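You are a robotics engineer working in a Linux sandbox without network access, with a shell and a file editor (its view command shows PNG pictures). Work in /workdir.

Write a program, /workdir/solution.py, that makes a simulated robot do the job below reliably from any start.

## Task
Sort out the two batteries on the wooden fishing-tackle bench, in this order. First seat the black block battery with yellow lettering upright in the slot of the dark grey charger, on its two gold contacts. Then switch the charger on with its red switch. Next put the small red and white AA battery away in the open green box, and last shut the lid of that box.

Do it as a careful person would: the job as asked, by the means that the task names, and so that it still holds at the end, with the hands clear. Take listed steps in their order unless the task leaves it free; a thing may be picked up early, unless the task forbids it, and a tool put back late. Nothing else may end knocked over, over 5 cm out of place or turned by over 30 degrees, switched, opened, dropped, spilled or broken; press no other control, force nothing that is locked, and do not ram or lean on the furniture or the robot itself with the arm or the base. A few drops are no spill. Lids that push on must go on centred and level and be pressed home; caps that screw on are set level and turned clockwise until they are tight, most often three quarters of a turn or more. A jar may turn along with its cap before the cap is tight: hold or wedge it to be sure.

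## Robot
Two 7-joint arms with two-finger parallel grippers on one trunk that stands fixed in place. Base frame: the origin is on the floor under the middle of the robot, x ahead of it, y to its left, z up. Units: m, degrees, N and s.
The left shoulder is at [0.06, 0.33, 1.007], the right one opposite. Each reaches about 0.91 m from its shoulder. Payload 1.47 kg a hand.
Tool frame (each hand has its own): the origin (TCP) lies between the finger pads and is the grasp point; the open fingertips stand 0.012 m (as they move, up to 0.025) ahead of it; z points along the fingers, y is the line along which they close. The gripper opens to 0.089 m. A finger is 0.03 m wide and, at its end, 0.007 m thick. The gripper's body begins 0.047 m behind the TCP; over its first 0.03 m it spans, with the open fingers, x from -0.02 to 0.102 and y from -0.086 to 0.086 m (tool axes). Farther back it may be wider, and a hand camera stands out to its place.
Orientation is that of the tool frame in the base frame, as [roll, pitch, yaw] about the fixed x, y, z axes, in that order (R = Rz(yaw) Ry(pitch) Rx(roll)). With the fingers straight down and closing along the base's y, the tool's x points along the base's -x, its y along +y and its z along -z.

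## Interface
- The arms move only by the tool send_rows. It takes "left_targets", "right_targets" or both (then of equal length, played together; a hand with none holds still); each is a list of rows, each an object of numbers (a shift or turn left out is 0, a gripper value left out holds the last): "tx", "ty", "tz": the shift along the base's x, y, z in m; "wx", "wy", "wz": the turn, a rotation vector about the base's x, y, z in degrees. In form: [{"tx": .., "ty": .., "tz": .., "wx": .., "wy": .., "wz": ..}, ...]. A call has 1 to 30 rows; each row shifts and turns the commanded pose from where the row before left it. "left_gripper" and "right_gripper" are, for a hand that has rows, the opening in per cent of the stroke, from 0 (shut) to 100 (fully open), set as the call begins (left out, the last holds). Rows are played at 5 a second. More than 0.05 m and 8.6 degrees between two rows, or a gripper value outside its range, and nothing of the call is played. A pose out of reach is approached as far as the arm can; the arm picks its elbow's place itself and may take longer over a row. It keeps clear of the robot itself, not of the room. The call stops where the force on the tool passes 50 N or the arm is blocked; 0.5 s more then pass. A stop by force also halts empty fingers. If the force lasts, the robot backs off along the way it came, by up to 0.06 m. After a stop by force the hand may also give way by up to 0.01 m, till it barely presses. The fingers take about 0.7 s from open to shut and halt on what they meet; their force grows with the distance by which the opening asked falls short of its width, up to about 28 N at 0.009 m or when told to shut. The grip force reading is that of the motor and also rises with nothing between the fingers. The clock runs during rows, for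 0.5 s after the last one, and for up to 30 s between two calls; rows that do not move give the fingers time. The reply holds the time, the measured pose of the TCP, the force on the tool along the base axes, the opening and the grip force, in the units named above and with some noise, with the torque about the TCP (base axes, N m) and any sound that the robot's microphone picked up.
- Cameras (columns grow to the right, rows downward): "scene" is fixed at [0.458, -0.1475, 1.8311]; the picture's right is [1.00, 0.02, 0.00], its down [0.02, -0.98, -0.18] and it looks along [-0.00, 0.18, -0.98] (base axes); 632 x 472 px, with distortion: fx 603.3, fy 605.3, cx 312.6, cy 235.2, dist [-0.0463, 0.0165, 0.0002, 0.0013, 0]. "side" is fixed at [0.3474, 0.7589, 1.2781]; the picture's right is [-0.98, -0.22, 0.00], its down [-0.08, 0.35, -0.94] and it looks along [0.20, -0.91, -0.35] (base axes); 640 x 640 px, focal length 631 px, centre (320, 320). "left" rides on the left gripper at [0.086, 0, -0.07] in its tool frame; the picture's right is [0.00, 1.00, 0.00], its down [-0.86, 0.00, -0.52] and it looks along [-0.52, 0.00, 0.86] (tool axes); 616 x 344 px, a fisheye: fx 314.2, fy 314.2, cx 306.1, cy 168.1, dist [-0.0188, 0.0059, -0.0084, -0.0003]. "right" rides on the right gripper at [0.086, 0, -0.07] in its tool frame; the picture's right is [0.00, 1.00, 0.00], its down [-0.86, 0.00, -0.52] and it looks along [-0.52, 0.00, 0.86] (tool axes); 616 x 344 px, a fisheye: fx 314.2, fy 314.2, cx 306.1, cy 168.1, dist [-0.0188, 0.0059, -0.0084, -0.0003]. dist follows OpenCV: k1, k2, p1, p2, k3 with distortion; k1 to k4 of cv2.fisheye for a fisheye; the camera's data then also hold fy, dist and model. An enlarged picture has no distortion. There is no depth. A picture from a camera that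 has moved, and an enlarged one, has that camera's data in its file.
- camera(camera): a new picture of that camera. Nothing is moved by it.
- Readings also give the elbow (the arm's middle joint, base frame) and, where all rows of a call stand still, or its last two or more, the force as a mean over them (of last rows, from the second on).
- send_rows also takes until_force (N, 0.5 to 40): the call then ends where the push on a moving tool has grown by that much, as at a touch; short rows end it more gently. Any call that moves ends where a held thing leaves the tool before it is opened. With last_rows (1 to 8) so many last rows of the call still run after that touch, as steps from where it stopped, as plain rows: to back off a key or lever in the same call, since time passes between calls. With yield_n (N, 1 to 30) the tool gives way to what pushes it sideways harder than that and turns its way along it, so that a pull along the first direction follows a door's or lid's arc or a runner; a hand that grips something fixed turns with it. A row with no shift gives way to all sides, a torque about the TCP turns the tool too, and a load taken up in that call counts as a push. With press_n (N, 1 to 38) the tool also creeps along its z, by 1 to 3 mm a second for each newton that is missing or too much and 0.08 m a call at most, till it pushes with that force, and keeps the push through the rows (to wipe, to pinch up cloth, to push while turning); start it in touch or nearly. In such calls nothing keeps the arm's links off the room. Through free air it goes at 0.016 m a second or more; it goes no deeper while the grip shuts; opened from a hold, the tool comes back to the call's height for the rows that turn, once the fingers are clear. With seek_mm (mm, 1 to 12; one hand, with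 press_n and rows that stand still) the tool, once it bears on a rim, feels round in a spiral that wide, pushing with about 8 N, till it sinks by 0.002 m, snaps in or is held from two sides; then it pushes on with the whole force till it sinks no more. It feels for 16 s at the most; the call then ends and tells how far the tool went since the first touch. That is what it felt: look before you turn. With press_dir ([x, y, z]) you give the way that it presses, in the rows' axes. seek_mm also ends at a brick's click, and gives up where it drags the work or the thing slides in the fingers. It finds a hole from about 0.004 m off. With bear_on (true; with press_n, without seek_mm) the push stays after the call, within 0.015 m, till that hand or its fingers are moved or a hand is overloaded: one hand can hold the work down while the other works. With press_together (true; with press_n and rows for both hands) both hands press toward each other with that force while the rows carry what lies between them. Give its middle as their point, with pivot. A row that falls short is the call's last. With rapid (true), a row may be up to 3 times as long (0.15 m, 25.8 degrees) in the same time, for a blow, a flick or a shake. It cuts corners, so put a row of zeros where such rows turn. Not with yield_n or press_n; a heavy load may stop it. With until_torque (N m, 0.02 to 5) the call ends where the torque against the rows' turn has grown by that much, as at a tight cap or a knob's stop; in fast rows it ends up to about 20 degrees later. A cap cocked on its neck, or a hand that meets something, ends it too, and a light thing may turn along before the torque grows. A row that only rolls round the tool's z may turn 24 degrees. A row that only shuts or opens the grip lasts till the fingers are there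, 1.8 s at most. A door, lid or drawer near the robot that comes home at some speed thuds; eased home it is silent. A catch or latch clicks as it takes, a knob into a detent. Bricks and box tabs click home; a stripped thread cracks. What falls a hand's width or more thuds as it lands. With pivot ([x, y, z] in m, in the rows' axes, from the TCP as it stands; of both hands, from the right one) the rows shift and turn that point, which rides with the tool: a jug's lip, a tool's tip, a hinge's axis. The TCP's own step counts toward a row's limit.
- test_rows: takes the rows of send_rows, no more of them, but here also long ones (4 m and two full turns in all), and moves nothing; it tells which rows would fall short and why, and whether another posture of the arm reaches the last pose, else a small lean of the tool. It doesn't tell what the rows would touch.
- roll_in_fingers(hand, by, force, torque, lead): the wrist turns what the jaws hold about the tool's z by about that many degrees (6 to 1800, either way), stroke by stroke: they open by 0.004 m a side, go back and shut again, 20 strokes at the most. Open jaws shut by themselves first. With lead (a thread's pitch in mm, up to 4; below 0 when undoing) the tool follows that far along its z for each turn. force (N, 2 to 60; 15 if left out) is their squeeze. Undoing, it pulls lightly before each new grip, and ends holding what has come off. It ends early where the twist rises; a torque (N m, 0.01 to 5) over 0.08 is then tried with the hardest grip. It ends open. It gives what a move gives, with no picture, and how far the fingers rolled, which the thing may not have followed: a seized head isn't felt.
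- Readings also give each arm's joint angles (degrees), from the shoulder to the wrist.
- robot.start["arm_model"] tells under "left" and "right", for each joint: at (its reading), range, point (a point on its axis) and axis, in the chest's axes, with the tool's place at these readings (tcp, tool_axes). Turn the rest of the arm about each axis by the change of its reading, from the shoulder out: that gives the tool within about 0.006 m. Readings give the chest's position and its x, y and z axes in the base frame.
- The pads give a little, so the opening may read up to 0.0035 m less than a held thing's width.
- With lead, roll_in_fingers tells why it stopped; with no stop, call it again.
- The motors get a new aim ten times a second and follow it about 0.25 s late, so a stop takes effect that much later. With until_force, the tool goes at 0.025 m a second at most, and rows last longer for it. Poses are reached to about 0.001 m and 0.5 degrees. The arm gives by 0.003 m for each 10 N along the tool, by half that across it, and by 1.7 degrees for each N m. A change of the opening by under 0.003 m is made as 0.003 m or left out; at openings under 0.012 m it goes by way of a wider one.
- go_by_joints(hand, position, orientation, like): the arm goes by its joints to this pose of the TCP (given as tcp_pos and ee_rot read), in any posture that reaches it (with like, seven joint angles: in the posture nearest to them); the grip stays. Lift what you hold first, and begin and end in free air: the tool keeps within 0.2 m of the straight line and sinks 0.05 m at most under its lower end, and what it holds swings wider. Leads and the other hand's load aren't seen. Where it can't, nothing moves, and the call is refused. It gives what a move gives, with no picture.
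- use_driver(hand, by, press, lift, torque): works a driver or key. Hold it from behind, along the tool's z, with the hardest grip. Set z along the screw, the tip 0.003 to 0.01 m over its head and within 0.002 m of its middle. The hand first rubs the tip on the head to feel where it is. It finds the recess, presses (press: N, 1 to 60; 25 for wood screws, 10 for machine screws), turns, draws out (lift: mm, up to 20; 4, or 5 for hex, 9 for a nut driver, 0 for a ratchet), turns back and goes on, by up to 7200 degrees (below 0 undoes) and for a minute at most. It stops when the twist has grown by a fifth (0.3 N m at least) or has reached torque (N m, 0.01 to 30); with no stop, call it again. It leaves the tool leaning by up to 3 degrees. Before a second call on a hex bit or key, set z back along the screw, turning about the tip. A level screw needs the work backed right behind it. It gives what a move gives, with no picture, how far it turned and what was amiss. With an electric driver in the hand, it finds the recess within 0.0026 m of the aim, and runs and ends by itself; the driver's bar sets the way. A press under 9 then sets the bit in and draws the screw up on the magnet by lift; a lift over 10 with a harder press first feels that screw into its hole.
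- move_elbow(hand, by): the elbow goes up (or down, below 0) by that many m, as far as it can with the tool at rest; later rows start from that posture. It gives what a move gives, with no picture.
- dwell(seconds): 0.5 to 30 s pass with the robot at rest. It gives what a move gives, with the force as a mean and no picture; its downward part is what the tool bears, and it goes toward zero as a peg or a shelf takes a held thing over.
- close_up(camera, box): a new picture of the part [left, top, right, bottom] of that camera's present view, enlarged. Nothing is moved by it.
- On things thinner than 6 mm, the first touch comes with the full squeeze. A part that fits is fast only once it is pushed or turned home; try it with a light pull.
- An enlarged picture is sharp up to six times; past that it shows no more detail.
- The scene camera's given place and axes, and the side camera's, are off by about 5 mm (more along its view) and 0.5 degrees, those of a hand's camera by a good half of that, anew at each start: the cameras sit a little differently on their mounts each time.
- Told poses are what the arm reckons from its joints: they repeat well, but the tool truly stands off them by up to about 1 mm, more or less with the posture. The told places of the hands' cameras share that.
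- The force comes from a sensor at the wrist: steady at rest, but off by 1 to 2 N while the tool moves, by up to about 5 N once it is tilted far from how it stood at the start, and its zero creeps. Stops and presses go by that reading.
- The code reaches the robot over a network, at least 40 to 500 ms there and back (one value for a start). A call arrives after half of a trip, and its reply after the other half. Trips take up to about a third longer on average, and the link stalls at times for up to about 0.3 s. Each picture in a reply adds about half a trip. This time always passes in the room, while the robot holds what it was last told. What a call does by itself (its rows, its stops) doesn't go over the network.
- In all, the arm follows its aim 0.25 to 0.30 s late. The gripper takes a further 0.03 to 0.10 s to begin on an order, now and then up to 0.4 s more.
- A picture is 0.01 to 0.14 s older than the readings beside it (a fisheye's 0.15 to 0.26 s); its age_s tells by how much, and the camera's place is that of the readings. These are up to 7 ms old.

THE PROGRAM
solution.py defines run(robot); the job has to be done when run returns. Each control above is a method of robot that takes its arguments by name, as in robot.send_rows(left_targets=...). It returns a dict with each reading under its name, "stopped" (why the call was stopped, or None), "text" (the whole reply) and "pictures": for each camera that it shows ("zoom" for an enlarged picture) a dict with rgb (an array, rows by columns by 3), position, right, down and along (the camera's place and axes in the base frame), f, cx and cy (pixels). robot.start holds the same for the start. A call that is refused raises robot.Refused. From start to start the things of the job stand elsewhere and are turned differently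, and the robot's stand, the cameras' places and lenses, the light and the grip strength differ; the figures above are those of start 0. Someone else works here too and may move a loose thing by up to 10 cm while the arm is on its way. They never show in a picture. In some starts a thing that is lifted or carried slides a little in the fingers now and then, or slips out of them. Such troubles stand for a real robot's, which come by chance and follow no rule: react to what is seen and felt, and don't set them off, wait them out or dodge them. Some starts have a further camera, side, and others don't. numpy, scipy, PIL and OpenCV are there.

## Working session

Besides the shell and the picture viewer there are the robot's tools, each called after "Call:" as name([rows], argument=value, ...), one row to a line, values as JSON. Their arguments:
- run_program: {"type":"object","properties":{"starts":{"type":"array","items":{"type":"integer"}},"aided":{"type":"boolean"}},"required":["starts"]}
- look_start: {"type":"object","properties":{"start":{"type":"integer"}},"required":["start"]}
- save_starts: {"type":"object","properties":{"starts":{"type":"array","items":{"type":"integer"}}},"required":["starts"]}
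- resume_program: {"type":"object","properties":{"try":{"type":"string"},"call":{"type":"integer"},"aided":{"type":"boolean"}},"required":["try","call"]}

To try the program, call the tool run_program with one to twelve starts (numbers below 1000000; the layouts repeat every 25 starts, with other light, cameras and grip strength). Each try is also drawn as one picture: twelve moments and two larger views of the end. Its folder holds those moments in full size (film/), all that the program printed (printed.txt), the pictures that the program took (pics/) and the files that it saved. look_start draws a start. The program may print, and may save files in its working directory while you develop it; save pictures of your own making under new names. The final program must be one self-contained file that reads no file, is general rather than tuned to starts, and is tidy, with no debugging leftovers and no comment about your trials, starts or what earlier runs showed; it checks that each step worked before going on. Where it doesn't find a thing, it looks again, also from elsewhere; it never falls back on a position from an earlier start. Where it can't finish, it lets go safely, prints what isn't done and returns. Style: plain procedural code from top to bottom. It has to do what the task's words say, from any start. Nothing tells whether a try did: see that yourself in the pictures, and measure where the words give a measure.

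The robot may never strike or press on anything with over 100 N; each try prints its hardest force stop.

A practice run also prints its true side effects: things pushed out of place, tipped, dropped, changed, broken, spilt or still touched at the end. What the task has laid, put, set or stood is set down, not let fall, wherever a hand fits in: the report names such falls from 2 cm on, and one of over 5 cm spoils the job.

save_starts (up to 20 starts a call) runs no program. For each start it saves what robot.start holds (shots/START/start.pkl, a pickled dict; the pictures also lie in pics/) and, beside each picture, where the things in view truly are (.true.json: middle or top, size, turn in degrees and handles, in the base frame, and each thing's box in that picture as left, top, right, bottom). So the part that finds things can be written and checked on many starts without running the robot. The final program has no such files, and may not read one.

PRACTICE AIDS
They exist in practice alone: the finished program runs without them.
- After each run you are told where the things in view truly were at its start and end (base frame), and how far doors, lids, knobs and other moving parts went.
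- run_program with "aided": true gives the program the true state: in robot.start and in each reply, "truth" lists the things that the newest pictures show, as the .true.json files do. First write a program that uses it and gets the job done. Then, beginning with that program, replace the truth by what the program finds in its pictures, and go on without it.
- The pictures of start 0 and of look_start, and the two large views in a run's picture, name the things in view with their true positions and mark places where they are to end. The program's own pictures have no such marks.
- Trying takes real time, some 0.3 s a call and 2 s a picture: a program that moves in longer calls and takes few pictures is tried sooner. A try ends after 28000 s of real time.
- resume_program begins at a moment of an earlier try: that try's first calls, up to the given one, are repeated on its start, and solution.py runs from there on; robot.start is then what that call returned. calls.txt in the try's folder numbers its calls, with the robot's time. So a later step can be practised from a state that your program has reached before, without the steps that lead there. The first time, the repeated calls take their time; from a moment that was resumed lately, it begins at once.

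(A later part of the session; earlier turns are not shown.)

```bash
cd /workdir; cat > summ.py <<'E'
import json,glob,pickle,numpy as np
def truth(s):
    T={}
    for f in glob.glob(f'shots/{s}/pics/*.true.json'):
        for t in json.load(open(f))['things']: T.setdefault(t['name'],t)
    return T
if __name__=='__main__':
  names=set()
  for s in range(35):
    T=truth(s); names|=set(T)
    st=pickle.load(open(f'shots/{s}/start.pkl','rb'))
    g=lambda n:(T[n]['centre'][:2],T[n]['yaw']) if n in T else None
    print(s,len(st['pictures']),'B',g('sounder battery'),'A',g('aa battery'),'X',g('lure box'),'bay',T['battery charger bay']['top'],T['battery charger bay']['yaw'],T['lure box lid']['now'],st['pictures']['scene']['rgb'].shape[:2],round(st['pictures']['scene']['f']),st['pictures']['left']['rgb'].shape[:2],round(st['pictures']['left']['f']),st['pictures']['left'].get('model'))
  print(names)
E
python summ.py
python - <<'E'
from PIL import Image
for k in range(2):
    W=Image.new('RGB',(632*3,472*3))
    for i in range(9):
        s=k*9+i
        W.paste(Image.open(f'shots/{s}/pics/000_scene.png').convert('RGB').resize((632,472)),(632*(i%3),472*(i//3)))
    W.save(f'pics/m{k}.png')
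E
```

```text
0 4 B ([0.626, 0.155], -50.0) A ([0.473, 0.119], 138.0) X ([0.516, -0.158], 14.0) bay [0.77, 0.15, 0.832] -90.0 100.0 (472, 632) 603 (344, 616) 314 fisheye
1 4 B ([0.714, 0.026], -87.0) A ([0.47, 0.061], -31.0) X ([0.492, -0.133], 42.0) bay [0.77, 0.15, 0.832] -90.0 100.0 (472, 632) 603 (344, 616) 314 fisheye
2 4 B ([0.682, -0.027], 24.0) A ([0.419, 0.105], -90.0) X ([0.542, -0.105], -6.0) bay [0.77, 0.15, 0.832] -90.0 100.0 (472, 632) 603 (344, 616) 314 fisheye
3 4 B ([0.568, 0.013], -83.0) A ([0.403, 0.245], -177.0) X ([0.504, -0.196], 11.0) bay [0.77, 0.15, 0.832] -90.0 100.0 (472, 632) 603 (344, 616) 314 fisheye
4 4 B ([0.692, 0.021], -19.0) A ([0.402, 0.106], -105.0) X ([0.542, -0.139], 20.0) bay [0.77, 0.15, 0.832] -90.0 100.0 (472, 632) 547 (344, 616) 314 fisheye
5 4 B ([0.674, 0.053], 7.0) A ([0.55, 0.262], 144.0) X ([0.558, -0.118], 8.0) bay [0.82, 0.2, 0.832] -90.0 100.0 (472, 632) 603 (344, 616) 314 fisheye
6 4 B ([0.617, 0.166], -176.0) A ([0.487, 0.125], 121.0) X ([0.445, -0.066], -173.0) bay [0.77, 0.15, 0.832] -90.0 100.0 (472, 632) 532 (344, 616) 314 fisheye
7 4 B ([0.566, 0.071], 57.0) A ([0.646, 0.297], 64.0) X ([0.488, -0.137], -134.0) bay [0.77, 0.15, 0.832] -90.0 100.0 (472, 632) 435 (344, 616) 314 fisheye
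8 4 B ([0.514, -0.109], -141.0) A ([0.405, 0.182], 57.0) X ([0.639, -0.046], -3.0) bay [0.77, 0.15, 0.832] -90.0 100.0 (472, 632) 533 (344, 616) 314 fisheye
9 4 B ([0.606, 0.148], 23.0) A ([0.461, 0.19], -165.0) X ([0.487, -0.094], 7.0) bay [0.77, 0.15, 0.832] -90.0 100.0 (472, 632) 603 (344, 616) 314 fisheye
10 4 B ([0.592, 0.002], -119.0) A ([0.58, 0.181], -152.0) X ([0.572, -0.216], -7.0) bay [0.77, 0.15, 0.832] -90.0 100.0 (472, 632) 579 (344, 616) 314 fisheye
11 4 B ([0.484, -0.142], 168.0) A ([0.544, 0.108], 161.0) X ([0.603, -0.046], 175.0) bay [0.77, 0.15, 0.832] -90.0 100.0 (472, 632) 471 (344, 616) 314 fisheye
12 4 B ([0.738, -0.04], -145.0) A ([0.668, 0.252], 166.0) X ([0.552, -0.17], 102.0) bay [0.77, 0.1, 0.832] -90.0 100.0 (472, 632) 448 (344, 616) 314 fisheye
13 4 B ([0.532, 0.058], -85.0) A ([0.647, 0.334], 16.0) X ([0.454, -0.187], -20.0) bay [0.77, 0.15, 0.832] -90.0 100.0 (472, 632) 439 (344, 616) 314 fisheye
14 4 B ([0.507, 0.128], -143.0) A ([0.414, 0.196], -72.0) X ([0.476, -0.163], -17.0) bay [0.77, 0.2, 0.832] -90.0 100.0 (472, 632) 603 (344, 616) 314 fisheye
15 4 B ([0.483, 0.046], -149.0) A ([0.435, 0.278], -22.0) X ([0.561, -0.092], 81.0) bay [0.77, 0.2, 0.832] -90.0 100.0 (472, 632) 582 (344, 616) 314 fisheye
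16 4 B ([0.584, -0.185], -102.0) A ([0.639, 0.183], -155.0) X ([0.459, -0.165], -113.0) bay [0.77, 0.1, 0.832] -90.0 100.0 (472, 632) 481 (344, 616) 314 fisheye
17 4 B ([0.564, 0.158], 151.0) A ([0.537, 0.26], -168.0) X ([0.461, -0.196], 131.0) bay [0.77, 0.2, 0.832] -90.0 100.0 (472, 632) 378 (344, 616) 314 fisheye
18 4 B ([0.509, 0.156], 130.0) A ([0.425, 0.132], -7.0) X ([0.448, -0.227], -118.0) bay [0.77, 0.15, 0.832] -90.0 100.0 (472, 632) 603 (344, 616) 314 fisheye
19 4 B ([0.658, 0.048], -39.0) A ([0.458, 0.136], 69.0) X ([0.666, -0.131], -142.0) bay [0.82, 0.1, 0.832] -90.0 100.0 (472, 632) 458 (344, 616) 314 fisheye
20 4 B ([0.521, 0.099], -105.0) A ([0.634, 0.304], -58.0) X ([0.48, -0.173], -58.0) bay [0.77, 0.15, 0.832] -90.0 100.0 (472, 632) 402 (344, 616) 314 fisheye
21 4 B ([0.543, 0.006], 6.0) A ([0.626, 0.174], 24.0) X ([0.484, -0.206], -69.0) bay [0.77, 0.15, 0.832] -90.0 100.0 (472, 632) 571 (344, 616) 314 fisheye
22 4 B ([0.573, -0.043], 79.0) A ([0.554, 0.108], 69.0) X ([0.512, -0.194], 86.0) bay [0.77, 0.15, 0.832] -90.0 100.0 (472, 632) 584 (344, 616) 314 fisheye
23 4 B ([0.486, -0.089], -9.0) A ([0.628, 0.167], 72.0) X ([0.497, -0.211], -9.0) bay [0.77, 0.15, 0.832] -90.0 100.0 (472, 632) 603 (344, 616) 314 fisheye
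24 4 B ([0.737, 0.018], 107.0) A ([0.421, 0.115], -165.0) X ([0.6, -0.129], 23.0) bay [0.77, 0.15, 0.832] -90.0 100.0 (472, 632) 583 (344, 616) 314 fisheye
25 4 B ([0.626, 0.155], -50.0) A ([0.473, 0.119], 138.0) X ([0.516, -0.158], 14.0) bay [0.77, 0.15, 0.832] -90.0 100.0 (472, 632) 603 (344, 616) 314 fisheye
26 4 B ([0.714, 0.026], -87.0) A ([0.47, 0.061], -31.0) X ([0.492, -0.133], 42.0) bay [0.77, 0.15, 0.832] -90.0 100.0 (472, 632) 603 (344, 616) 314 fisheye
27 4 B ([0.682, -0.027], 24.0) A ([0.419, 0.105], -90.0) X ([0.542, -0.105], -6.0) bay [0.77, 0.15, 0.832] -90.0 100.0 (472, 632) 603 (344, 616) 314 fisheye
28 4 B ([0.568, 0.013], -83.0) A ([0.403, 0.245], -177.0) X ([0.504, -0.196], 11.0) bay [0.77, 0.15, 0.832] -90.0 100.0 (472, 632) 521 (344, 616) 314 fisheye
29 4 B ([0.692, 0.021], -19.0) A ([0.402, 0.106], -105.0) X ([0.542, -0.139], 20.0) bay [0.77, 0.15, 0.832] -90.0 100.0 (472, 632) 497 (344, 616) 314 fisheye
30 4 B ([0.674, 0.053], 7.0) A ([0.55, 0.262], 144.0) X ([0.558, -0.118], 8.0) bay [0.82, 0.2, 0.832] -90.0 100.0 (472, 632) 603 (344, 616) 314 fisheye
31 4 B ([0.617, 0.166], -176.0) A ([0.487, 0.125], 121.0) X ([0.445, -0.066], -173.0) bay [0.77, 0.15, 0.832] -90.0 100.0 (472, 632) 549 (344, 616) 314 fisheye
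32 4 B ([0.566, 0.071], 57.0) A ([0.646, 0.297], 64.0) X ([0.488, -0.137], -134.0) bay [0.77, 0.15, 0.832] -90.0 100.0 (472, 632) 463 (344, 616) 314 fisheye
33 4 B ([0.514, -0.109], -141.0) A ([0.405, 0.182], 57.0) X ([0.639, -0.046], -3.0) bay [0.77, 0.15, 0.832] -90.0 100.0 (472, 632) 478 (344, 616) 314 fisheye
34 4 B ([0.606, 0.148], 23.0) A ([0.461, 0.19], -165.0) X ([0.487, -0.094], 7.0) bay [0.77, 0.15, 0.832] -90.0 100.0 (472, 632) 603 (344, 616) 314 fisheye
{'aa battery', 'lure tray', 'battery charger bay', 'battery charger', 'kitchen scale tare button', 'lure box lid', 'lure box', 'spoon lure', 'oil lantern globe', 'oil lantern', 'wobbler lure', 'oil lantern wick dial', 'battery charger switch', 'sounder battery'}
```

View /workdir/pics/m0.png

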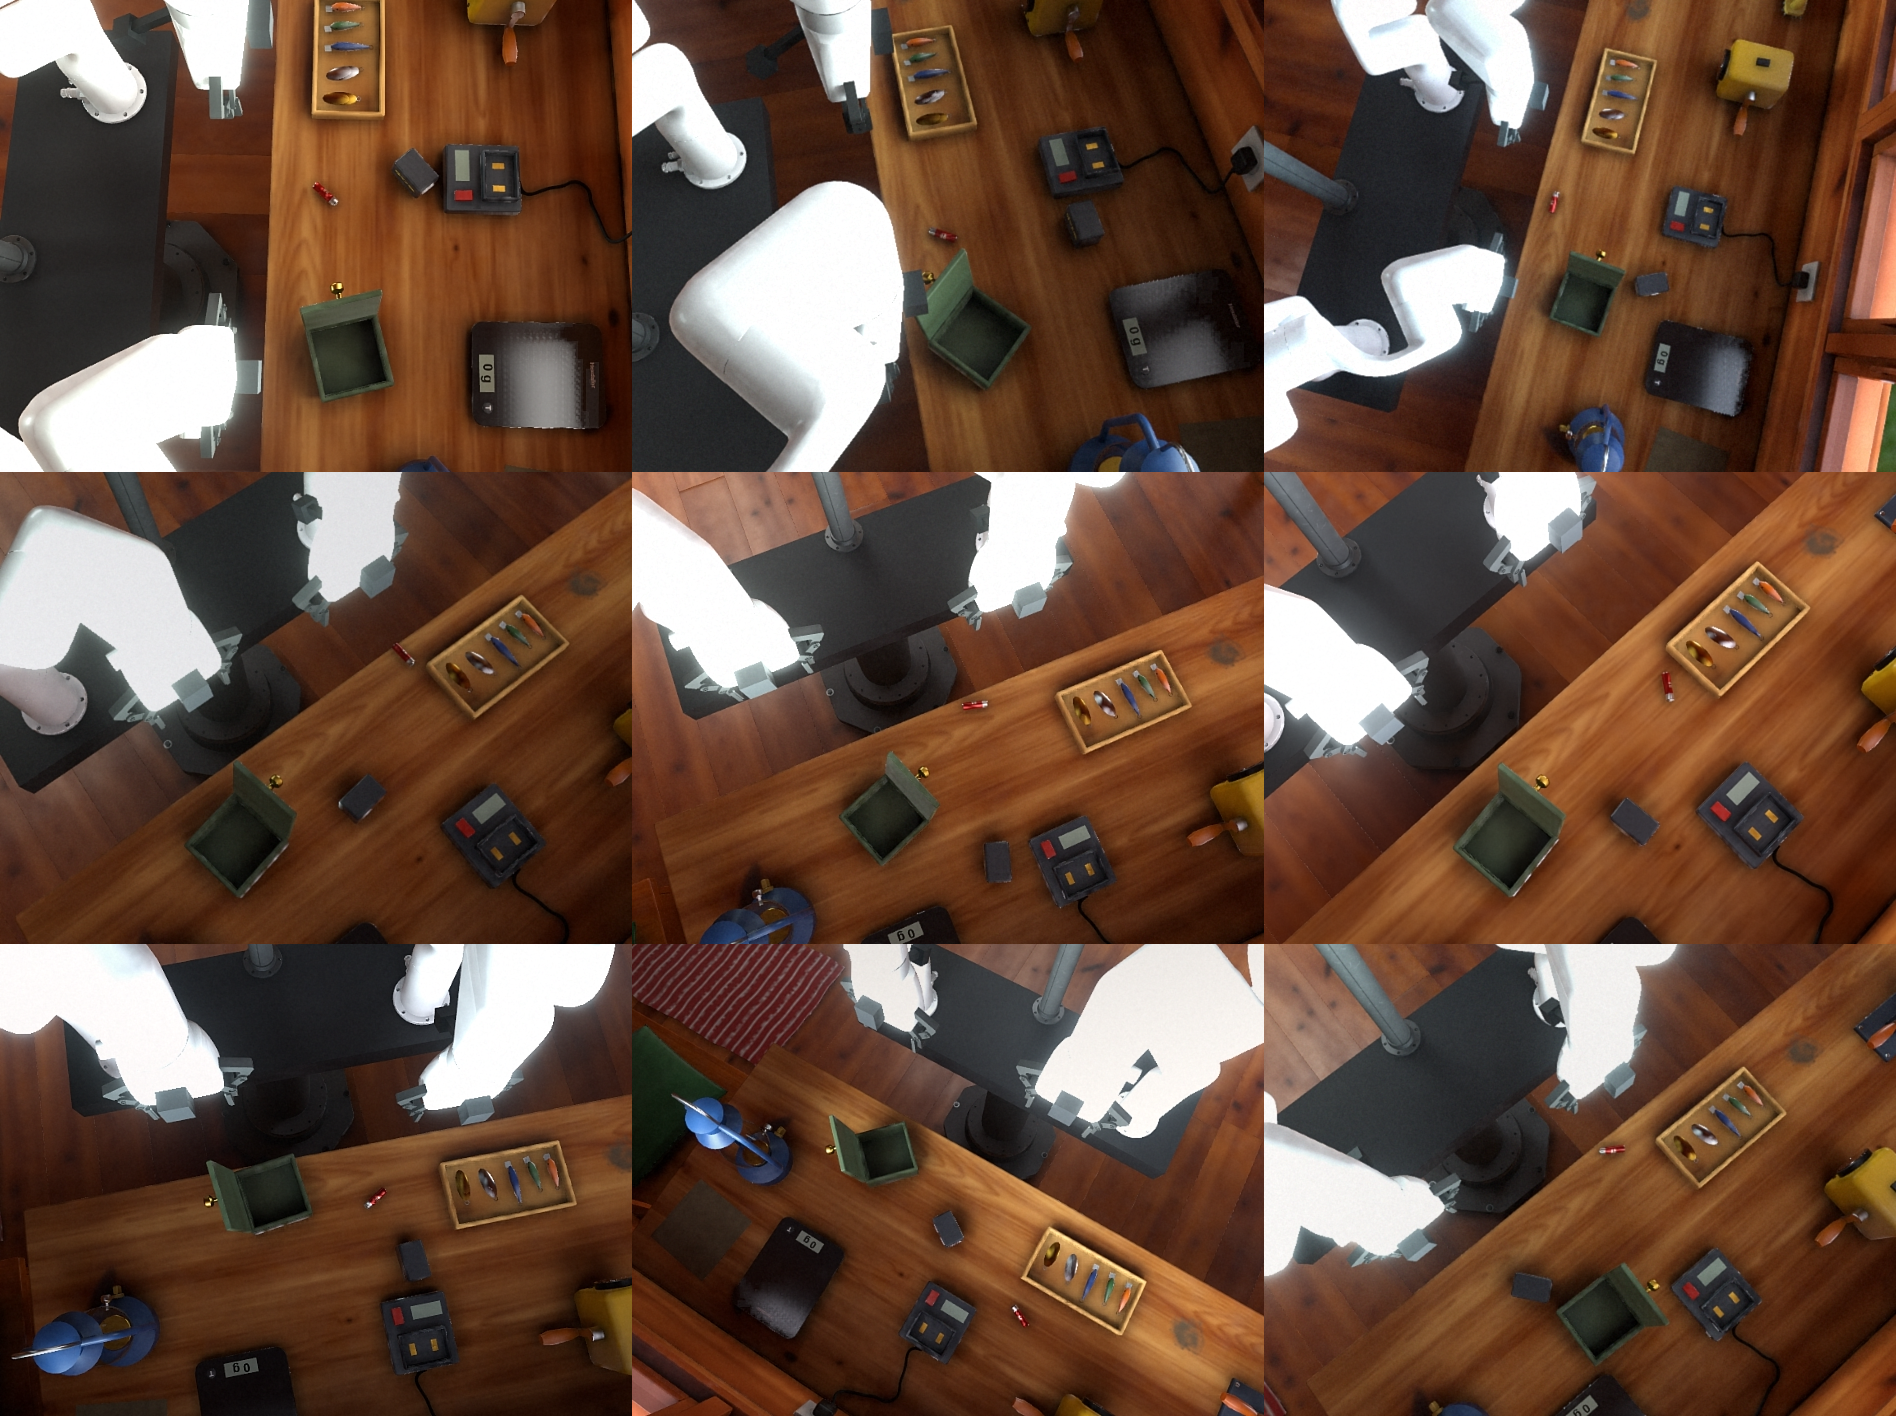

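View /workdir/pics/m1.png

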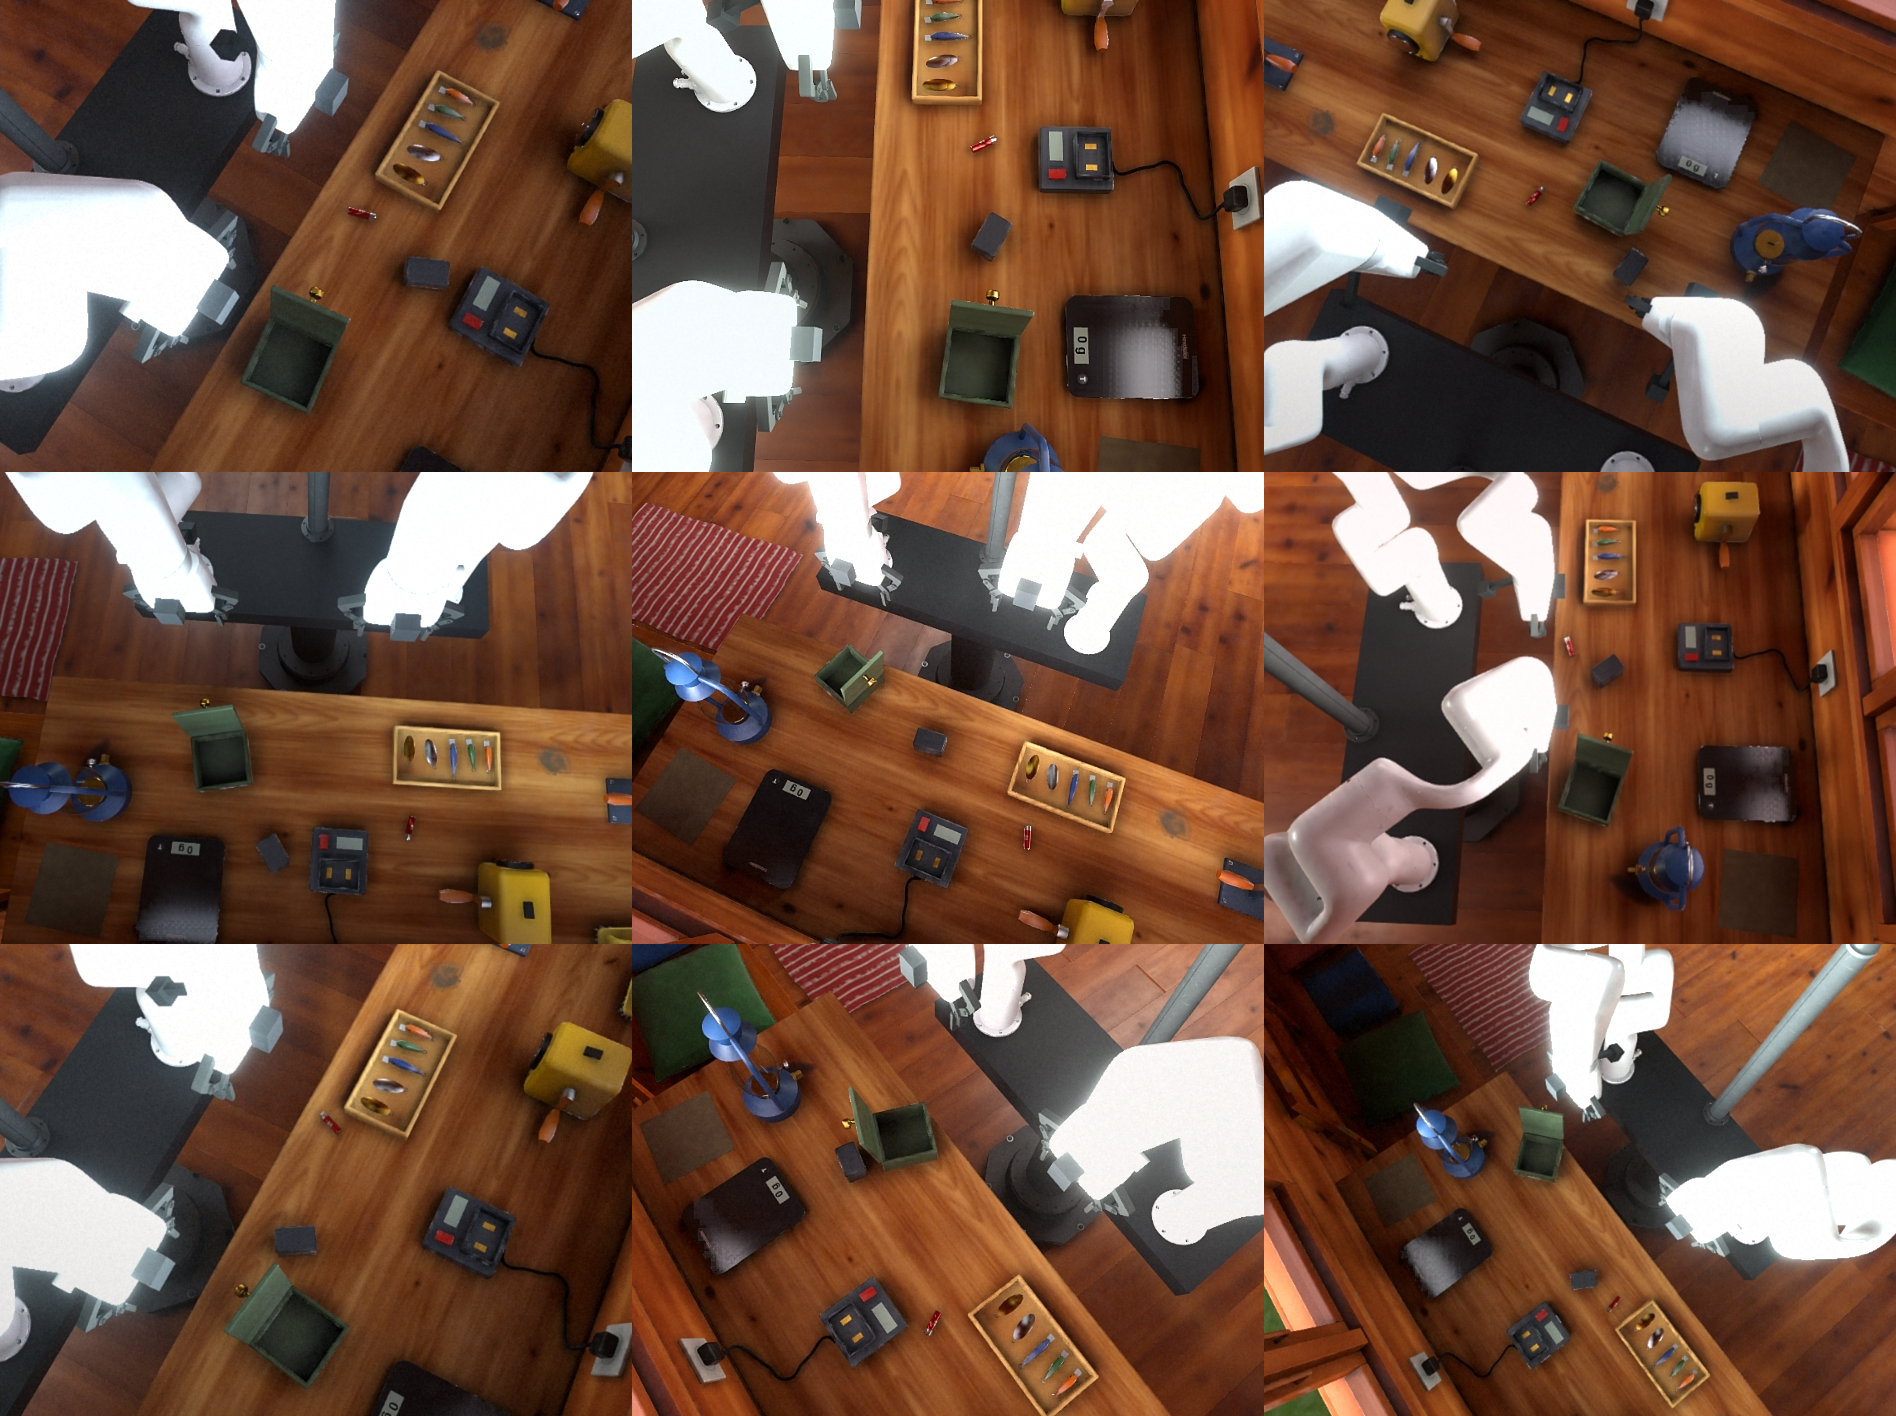

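```bash
cd /workdir; python - <<'E'
from PIL import Image
W=Image.new('RGB',(616*3,344*3))
for i,s in enumerate([0,2,6,8,11,12,14,16,23]):
    W.paste(Image.open(f'shots/{s}/pics/000_left.png').convert('RGB'),(616*(i%3),344*(i//3)))
W.save(f'pics/m2.png')
E
```

```text
(no output)
```

View /workdir/pics/m2.png

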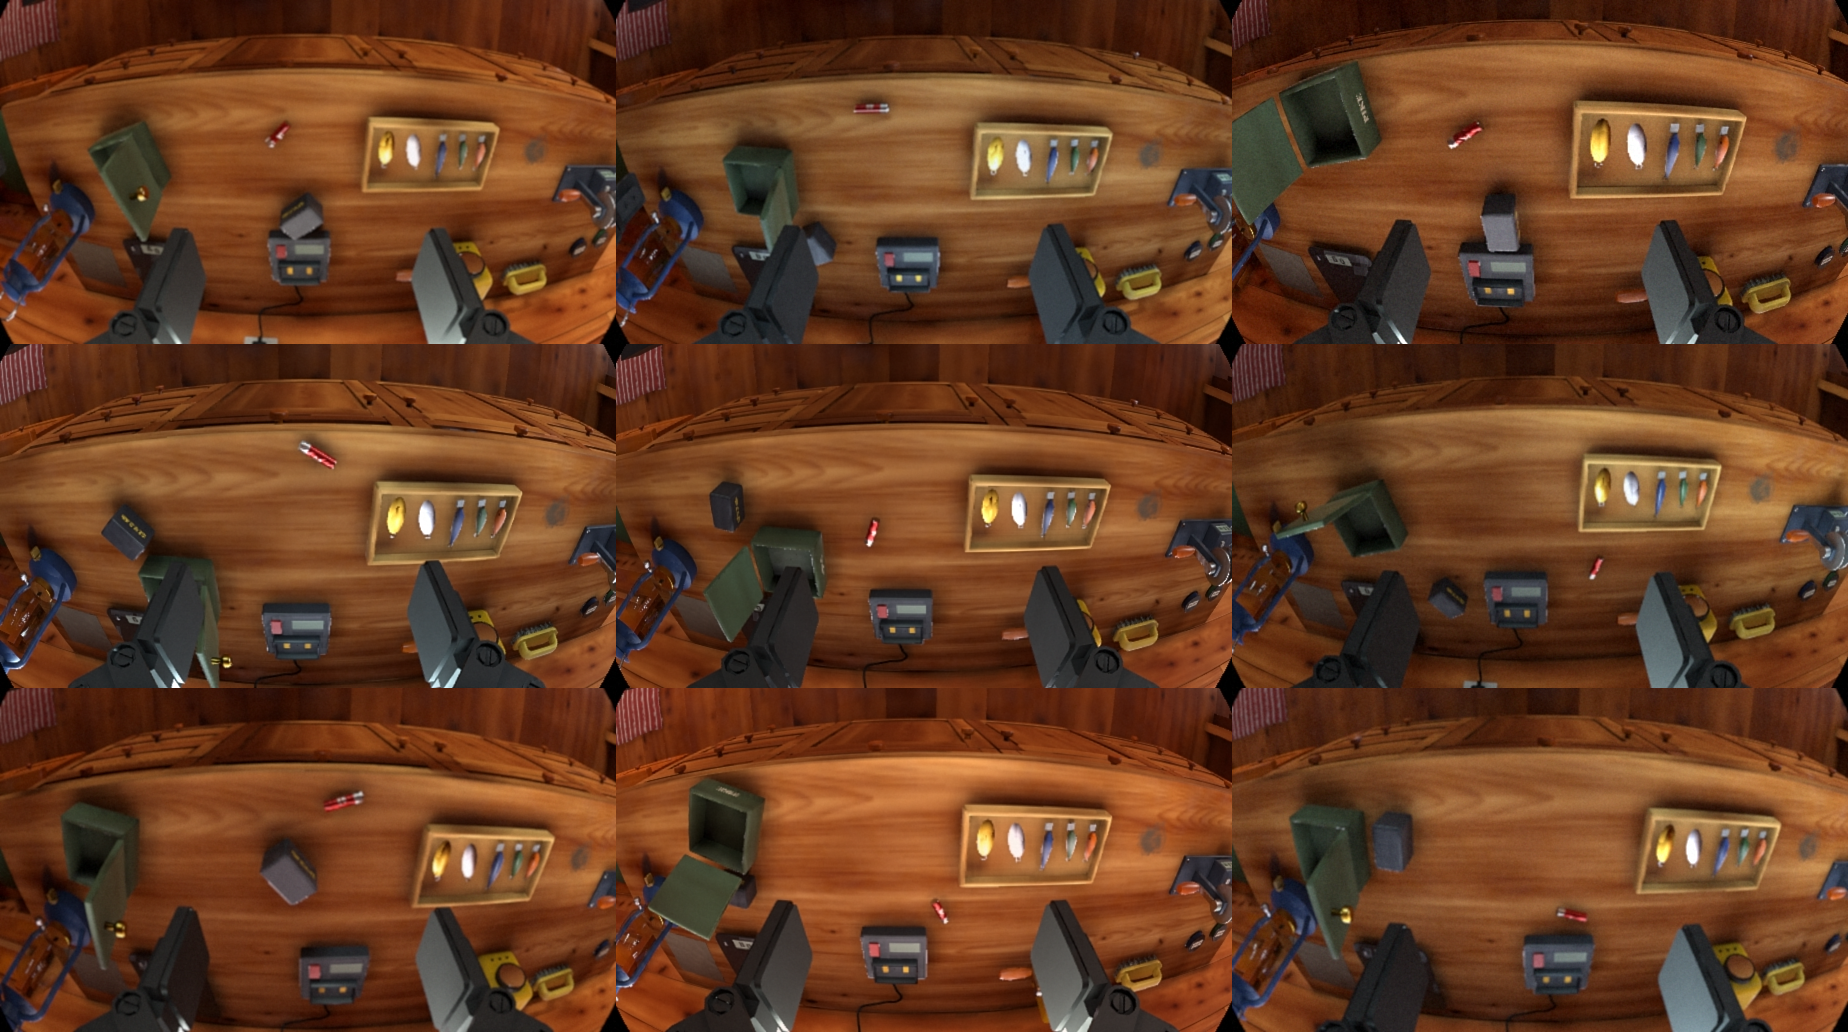

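```bash
cd /workdir; cat > solution.py <<'E'
import numpy as np, cv2
from scipy.spatial.transform import Rotation as Rot
def sv(n,r,k='zoom'):
    cv2.imwrite(n+'.png',r['pictures'][k]['rgb'][:,:,::-1]); print(n,{a:b for a,b in r['pictures'][k].items() if a!='rgb'},r['pictures'][k]['rgb'].shape)
def run(robot):
    sv('a',robot.close_up(camera='scene',box=[385,125,535,235]))
    sv('b',robot.close_up(camera='side',box=[30,400,250,540]))
    sv('c',robot.close_up(camera='side',box=[280,285,410,415]))
    sv('d',robot.close_up(camera='side',box=[370,0,610,240]))
    sv('e',robot.close_up(camera='left',box=[250,185,350,290]))
    r=robot.test_rows(left_targets=[dict(tx=0.1,wz=170),dict(tx=0.315,tz=-0.2),dict(tz=-0.11)])
    print(r)
    r=robot.test_rows(left_targets=[dict(tx=0.1,wz=-170),dict(tx=0.315,tz=-0.2),dict(tz=-0.11)])
    print(r['text'])
    r=robot.go_by_joints(hand='left',position=[0.55,0.15,1.1],orientation=[180,0,0])
    print(r['text'])
    r=robot.send_rows(left_targets=[dict(wy=-6,tx=0.02,tz=-0.02)]*5)
    print(r['text'], r.keys(), r['pictures'].keys())
    sv('f',robot.camera(camera='left'),'left')
    sv('g',robot.camera(camera='side'),'side')
    r=robot.test_rows(left_targets=[dict(tx=0.12,tz=-0.05),dict(tz=-0.08),dict(tx=0.05,ty=-0.05),dict(tx=0.03),dict(tx=0.03)])
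    print(r['text'])
E
```

```text
(no output)
```

Call:
run_program(starts=[0], aided=true)

```text
start 0: the program ran to its end; ended at 8 s after 12 calls; force stops 0; side effects: none; picture: runs/003_start0/film.png
truly, at the start (base frame, m): sounder battery middle [0.626, 0.155, 0.825], turned -50.0 degrees; battery charger bay top [0.77, 0.15, 0.832], turned -90.0 degrees; battery charger switch middle [0.708, 0.115, 0.835], turned to -10.0 degrees (shut -10.0, open 10.0); aa battery middle [0.473, 0.119, 0.807], turned 138.0 degrees; lure box middle [0.516, -0.158, 0.825], turned 14.0 degrees; lure box lid middle [0.498, -0.089, 0.92], turned to 100.0 degrees (shut 0.0, open 100.0); oil lantern middle [0.64, -0.38, 0.977], turned -90.0 degrees; oil lantern globe middle [0.638, -0.38, 0.929], slid to -0.0 (shut 0.0, open 0.04); oil lantern wick dial middle [0.571, -0.38, 0.832], turned to 0.0 degrees (shut 0.0, open 90.0); spoon lure middle [0.495, 0.297, 0.811], turned -90.0 degrees; spoon lure middle [0.499, 0.346, 0.811], turned -77.0 degrees
truly, at the end (base frame, m): sounder battery middle [0.626, 0.155, 0.825], turned -50.0 degrees; battery charger bay top [0.77, 0.15, 0.832], turned -90.0 degrees; battery charger switch middle [0.708, 0.115, 0.835], turned to -10.0 degrees (shut -10.0, open 10.0); aa battery middle [0.473, 0.119, 0.807], turned 138.0 degrees; lure box middle [0.516, -0.158, 0.825], turned 14.0 degrees; lure box lid middle [0.498, -0.089, 0.92], turned to 100.0 degrees (shut 0.0, open 100.0); battery charger middle [0.745, 0.15, 0.824], turned -90.0 degrees; spoon lure middle [0.495, 0.297, 0.811], turned -90.0 degrees; spoon lure middle [0.499, 0.346, 0.811], turned -77.0 degrees; lure tray middle [0.51,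 0.38, 0.812], turned -90.0 degrees; battery charger cord middle [0.921, 0.102, 0.817]; dynamo lamp crank middle [0.8, 0.409, 0.844], turned to 0.0 degrees (shut 0.0, open 360.0); wobbler lure middle [0.513, 0.395, 0.816], turned -86.0 degrees; tackle bench sixth drawer middle [0.61, 0.125, 0.664], slid to 0.0 (shut 0.0, open 0.394); battery charger plug middle [0.987, 0.05, 0.92], turned -90.0 degrees; wobbler lure middle [0.503, 0.437, 0.816], turned -79.0 degrees
truly, parts that move: battery charger switch turns from -10 (shut) to 10 (open) degrees: -10 at the start, -10 to -10 on the way, -10 at the end; lure box lid turns from 0 (shut) to 100 (open) degrees: 100 at the start, 100 to 100 on the way, 100 at the end; oil lantern globe slides from 0 (shut) to 40 (open) mm: -0 at the start, -0 to -0 on the way, -0 at the end; oil lantern wick dial turns from 0 (shut) to 90 (open) degrees: 0 at the start, 0 to 0 on the way, 0 at the end; dynamo lamp crank turns from 0 (shut) to 360 (open) degrees: 0 at the start, 0 to 0 on the way, 0 at the end; tackle bench sixth drawer slides from 0 (shut) to 394 (open) mm: 0 at the start, 0 to 0 on the way, 0 at the end
ft_width: 0.0887
left_grip_force: 0.0
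left_joint angles: [32.0, 9.6, -13.3, 83.7, 1.9, 86.8, 18.8]
left_elbow: [0.1499, 0.2881, 1.287]
right_tcp_pos: [0.3502, -0.1756, 1.1055]
right_ee_rot: [-179.9, 0.1, -179.9]
right_contact_force: [0.0, 0.0, 0.0]
right_wrist_torque: [0.01, -0.01, -0.01]
right_width: 0.0887
right_grip_force: 0.0
right_joint angles: [60.1, -31.6, -22.6, 120.5, -11.7, 89.0, -139.3]
right_elbow: [0.022, -0.437, 1.282]
chest position: [-0.0001, 0.0, 1.007]
chest axes: [[1.0, 0.0, 0.0], [0.0, 1.0, 0.0], [0.0, 0.0, 1.0]]
clock: 7.5
left_tcp_pos: [0.6498, 0.1494, 1.0001]
left_ee_rot: [-179.8, -29.8, 0.0]
left_contact_force: [0.3, -0.1, 0.1]
left_wrist_torque: [0.0, 0.03, 0.01]
left_width: 0.0887
left_grip_force: 0.0
left_joint angles: [33.0, 9.7, -14.7, 111.0, -13.3, 32.0, 28.7]
left_elbow: [0.1501, 0.2869, 1.2871]
right_tcp_pos: [0.3503, -0.1756, 1.1055]
right_ee_rot: [-179.9, 0.1, -179.9]
right_contact_force: [-0.1, 0.0, -0.1]
right_wrist_torque: [0.0, -0.02, -0.01]
right_width: 0.0887
right_grip_force: 0.1
right_joint angles: [60.1, -31.6, -22.6, 120.5, -11.7, 89.0, -139.3]
right_elbow: [0.022, -0.437, 1.282]
left joints allow a turn about the tool's z of: [210.0, -150.0]
chest position: [-0.0001, 0.0, 1.007]
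chest axes: [[1.0, 0.0, 0.0], [0.0, 1.0, 0.0], [0.0, 0.0, 1.0]] dict_keys(['stopped', 'text', 'clock', 'left_tcp_pos', 'left_ee_rot', 'left_contact_force', 'left_wrist_torque', 'left_width', 'left_grip_force', 'left_joint angles', 'left_elbow', 'right_tcp_pos', 'right_ee_rot', 'right_contact_force', 'right_wrist_torque', 'right_width', 'right_grip_force', 'right_joint angles', 'right_elbow', "left joints allow a turn about the tool's z of", 'chest position', 'chest axes', 'truth', 'pictures']) dict_keys([])
f {'position': array([0.6896, 0.1499, 1.1033]), 'right': array([-7.0e-04, -1.0e+00, -2.3e-03]), 'down': array([-9.997e-01,  7.000e-04,  2.250e-02]), 'along': array([-0.0225,  0.0024, -0.9997]), 'f': 314.2, 'cx': 306.1, 'cy': 168.1, 'fy': 314.2, 'dist': array([-0.0188,  0.0059, -0.0084, -0.0003]), 'model': 'fisheye', 'age_s': 0.179} (344, 616, 3)
g {'position': array([0.3474, 0.7589, 1.2781]), 'right': array([-0.9759, -0.2184,  0.    ]), 'down': array([-0.0774,  0.3458, -0.9351]), 'along': array([ 0.2042, -0.9126, -0.3543]), 'f': 630.7, 'cx': 320.0, 'cy': 320.0, 'age_s': 0.03} (640, 640, 3)
left hand would fall short: row 5 (row 5: the arm is stretched; short by 0.02 m and 0.0 degrees; no clear posture reaches the last pose from here)
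```

```bash
cd /workdir; ls runs/003_start0 runs/003_start0/*/; head -c 2500 runs/003_start0/printed.txt; cat runs/003_start0/calls.txt | cut -c1-200; python - <<'E'
from PIL import Image
import glob
d='runs/003_start0/'
ims=[Image.open(glob.glob(d+'**/'+n+'.png',recursive=True)[0]) for n in 'abcdeg']
W=Image.new('RGB',(1920,1280))
for i,m in enumerate(ims): W.paste(m,(640*(i%3),640*(i//3)))
W.save('pics/m.png')
E
```

```text
runs/003_start0:
a.png
b.png
c.png
calls.txt
d.png
e.png
f.png
film
film.png
g.png
pics
printed.txt
solution.py

runs/003_start0/film/:
00_0s.png
01_0s.png
02_0s.png
03_5s.png
04_5s.png
05_5s.png
06_5s.png
07_5s.png
08_5s.png
09_8s.png
10_8s.png
11_8s.png

runs/003_start0/pics/:
000_left.json
000_left.png
000_right.json
000_right.png
000_scene.json
000_scene.png
000_side.json
000_side.png
001_zoom.json
001_zoom.png
002_zoom.json
002_zoom.png
003_zoom.json
003_zoom.png
004_zoom.json
004_zoom.png
005_zoom.json
005_zoom.png
011_left.json
011_left.png
012_side.json
012_side.png
a {'position': array([ 0.458 , -0.1475,  1.8311]), 'right': array([0.9998, 0.0191, 0.    ]), 'down': array([ 0.0188, -0.983 , -0.1826]), 'along': array([-0.0035,  0.1826, -0.9832]), 'f': 2519.3, 'cx': -302.4, 'cy': 467.4, 'age_s': 0.036} (472, 632, 3)
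b {'position': array([0.3474, 0.7589, 1.2781]), 'right': array([-0.9759, -0.2184,  0.    ]), 'down': array([-0.0774,  0.3458, -0.9351]), 'along': array([ 0.2042, -0.9126, -0.3543]), 'f': 1834.9, 'cx': 843.6, 'cy': -116.4, 'age_s': 0.034} (640, 640, 3)
c {'position': array([0.3474, 0.7589, 1.2781]), 'right': array([-0.9759, -0.2184,  0.    ]), 'down': array([-0.0774,  0.3458, -0.9351]), 'along': array([ 0.2042, -0.9126, -0.3543]), 'f': 3105.2, 'cx': 196.9, 'cy': 172.3, 'age_s': 0.04} (640, 640, 3)
d {'position': array([0.3474, 0.7589, 1.2781]), 'right': array([-0.9759, -0.2184,  0.    ]), 'down': array([-0.0774,  0.3458, -0.9351]), 'along': array([ 0.2042, -0.9126, -0.3543]), 'f': 1682.0, 'cx': -133.3, 'cy': 853.3, 'age_s': 0.046} (640, 640, 3)
e {'position': array([0.2683, 0.166 , 1.2576]), 'right': array([ 8.e-04,  1.e+00, -6.e-04]), 'down': array([ 8.56e-01, -4.00e-04,  5.17e-01]), 'along': array([ 0.517, -0.001, -0.856]), 'f': 1706.4, 'cx': 343.6, 'cy': -92.5, 'age_s': 0.158} (616, 616, 3)
{'stopped': None, 'text': 'left hand would fall short: row 2, 3 (row 2: the arm is stretched; short by 0.075 m and 0.0 degrees; no clear posture reaches the last pose from here; it does with the tool turned by [-3.0, -15.0, 0.0] degrees about the base axes)', 'left hand would fall short': 'row 2, 3 (row 2: the arm is stretched; short by 0.075 m and 0.0 degrees; no clear posture reaches the last pose from here; it does with the tool turned by [-3.0, -15.0, 0.0] degrees about the base axes)', 'truth': [{'name': 'sounder battery', 'centre': [0.626, 0.155, 0.825], 'size': [0.07, 0.045, 0.05], 'yaw': -50.0, 'tilt': 0, 'foot_top_z': [0.8, 0.85]}, {'name': 'battery charger bay', 'top': [0.77, 0.15, 0.832], 'size': [0.078, 0.053], 'yaw': -90.0}, {'name': 'battery charger switch', 'centre':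 [0.708, 0.115, 0.835], 'handles': [[0.716, 0.115, 0.84]], 'moves': 'turns', 'axis': [0.0, 1.0, 0.0], 'pivot': [0.708, 0.115, 0.835], 'now': -10.0, 'shut_open': [-10.0, 10.0]}, {'name': 'aa battery', 'centre': [0.473, 0.119, 0.807], 'size': [0.05, 0.014, 0.015], 'yaw': 138.0, 'tilt': 0, 'foot_top_z': [0.8, 0.814]}, {'name': 'lure box', 'centre': [0.516, -0.158, 0.825], 'size': [0.12, 0.12, 0.05], 'yaw': 14.0, 'tilt': 0, 'foot_top_z': [0.8, 0.851 0.1 s close_up
2 0.3 s close_up
3 0.6 s close_up
4 0.8 s close_up
5 1.1 s close_up
6 1.3 s test_rows
7 1.4 s test_rows
8 5.4 s go_by_joints
9 7.5 s send_rows
10 7.7 s camera
11 7.9 s camera
12 8.1 s test_rows
```

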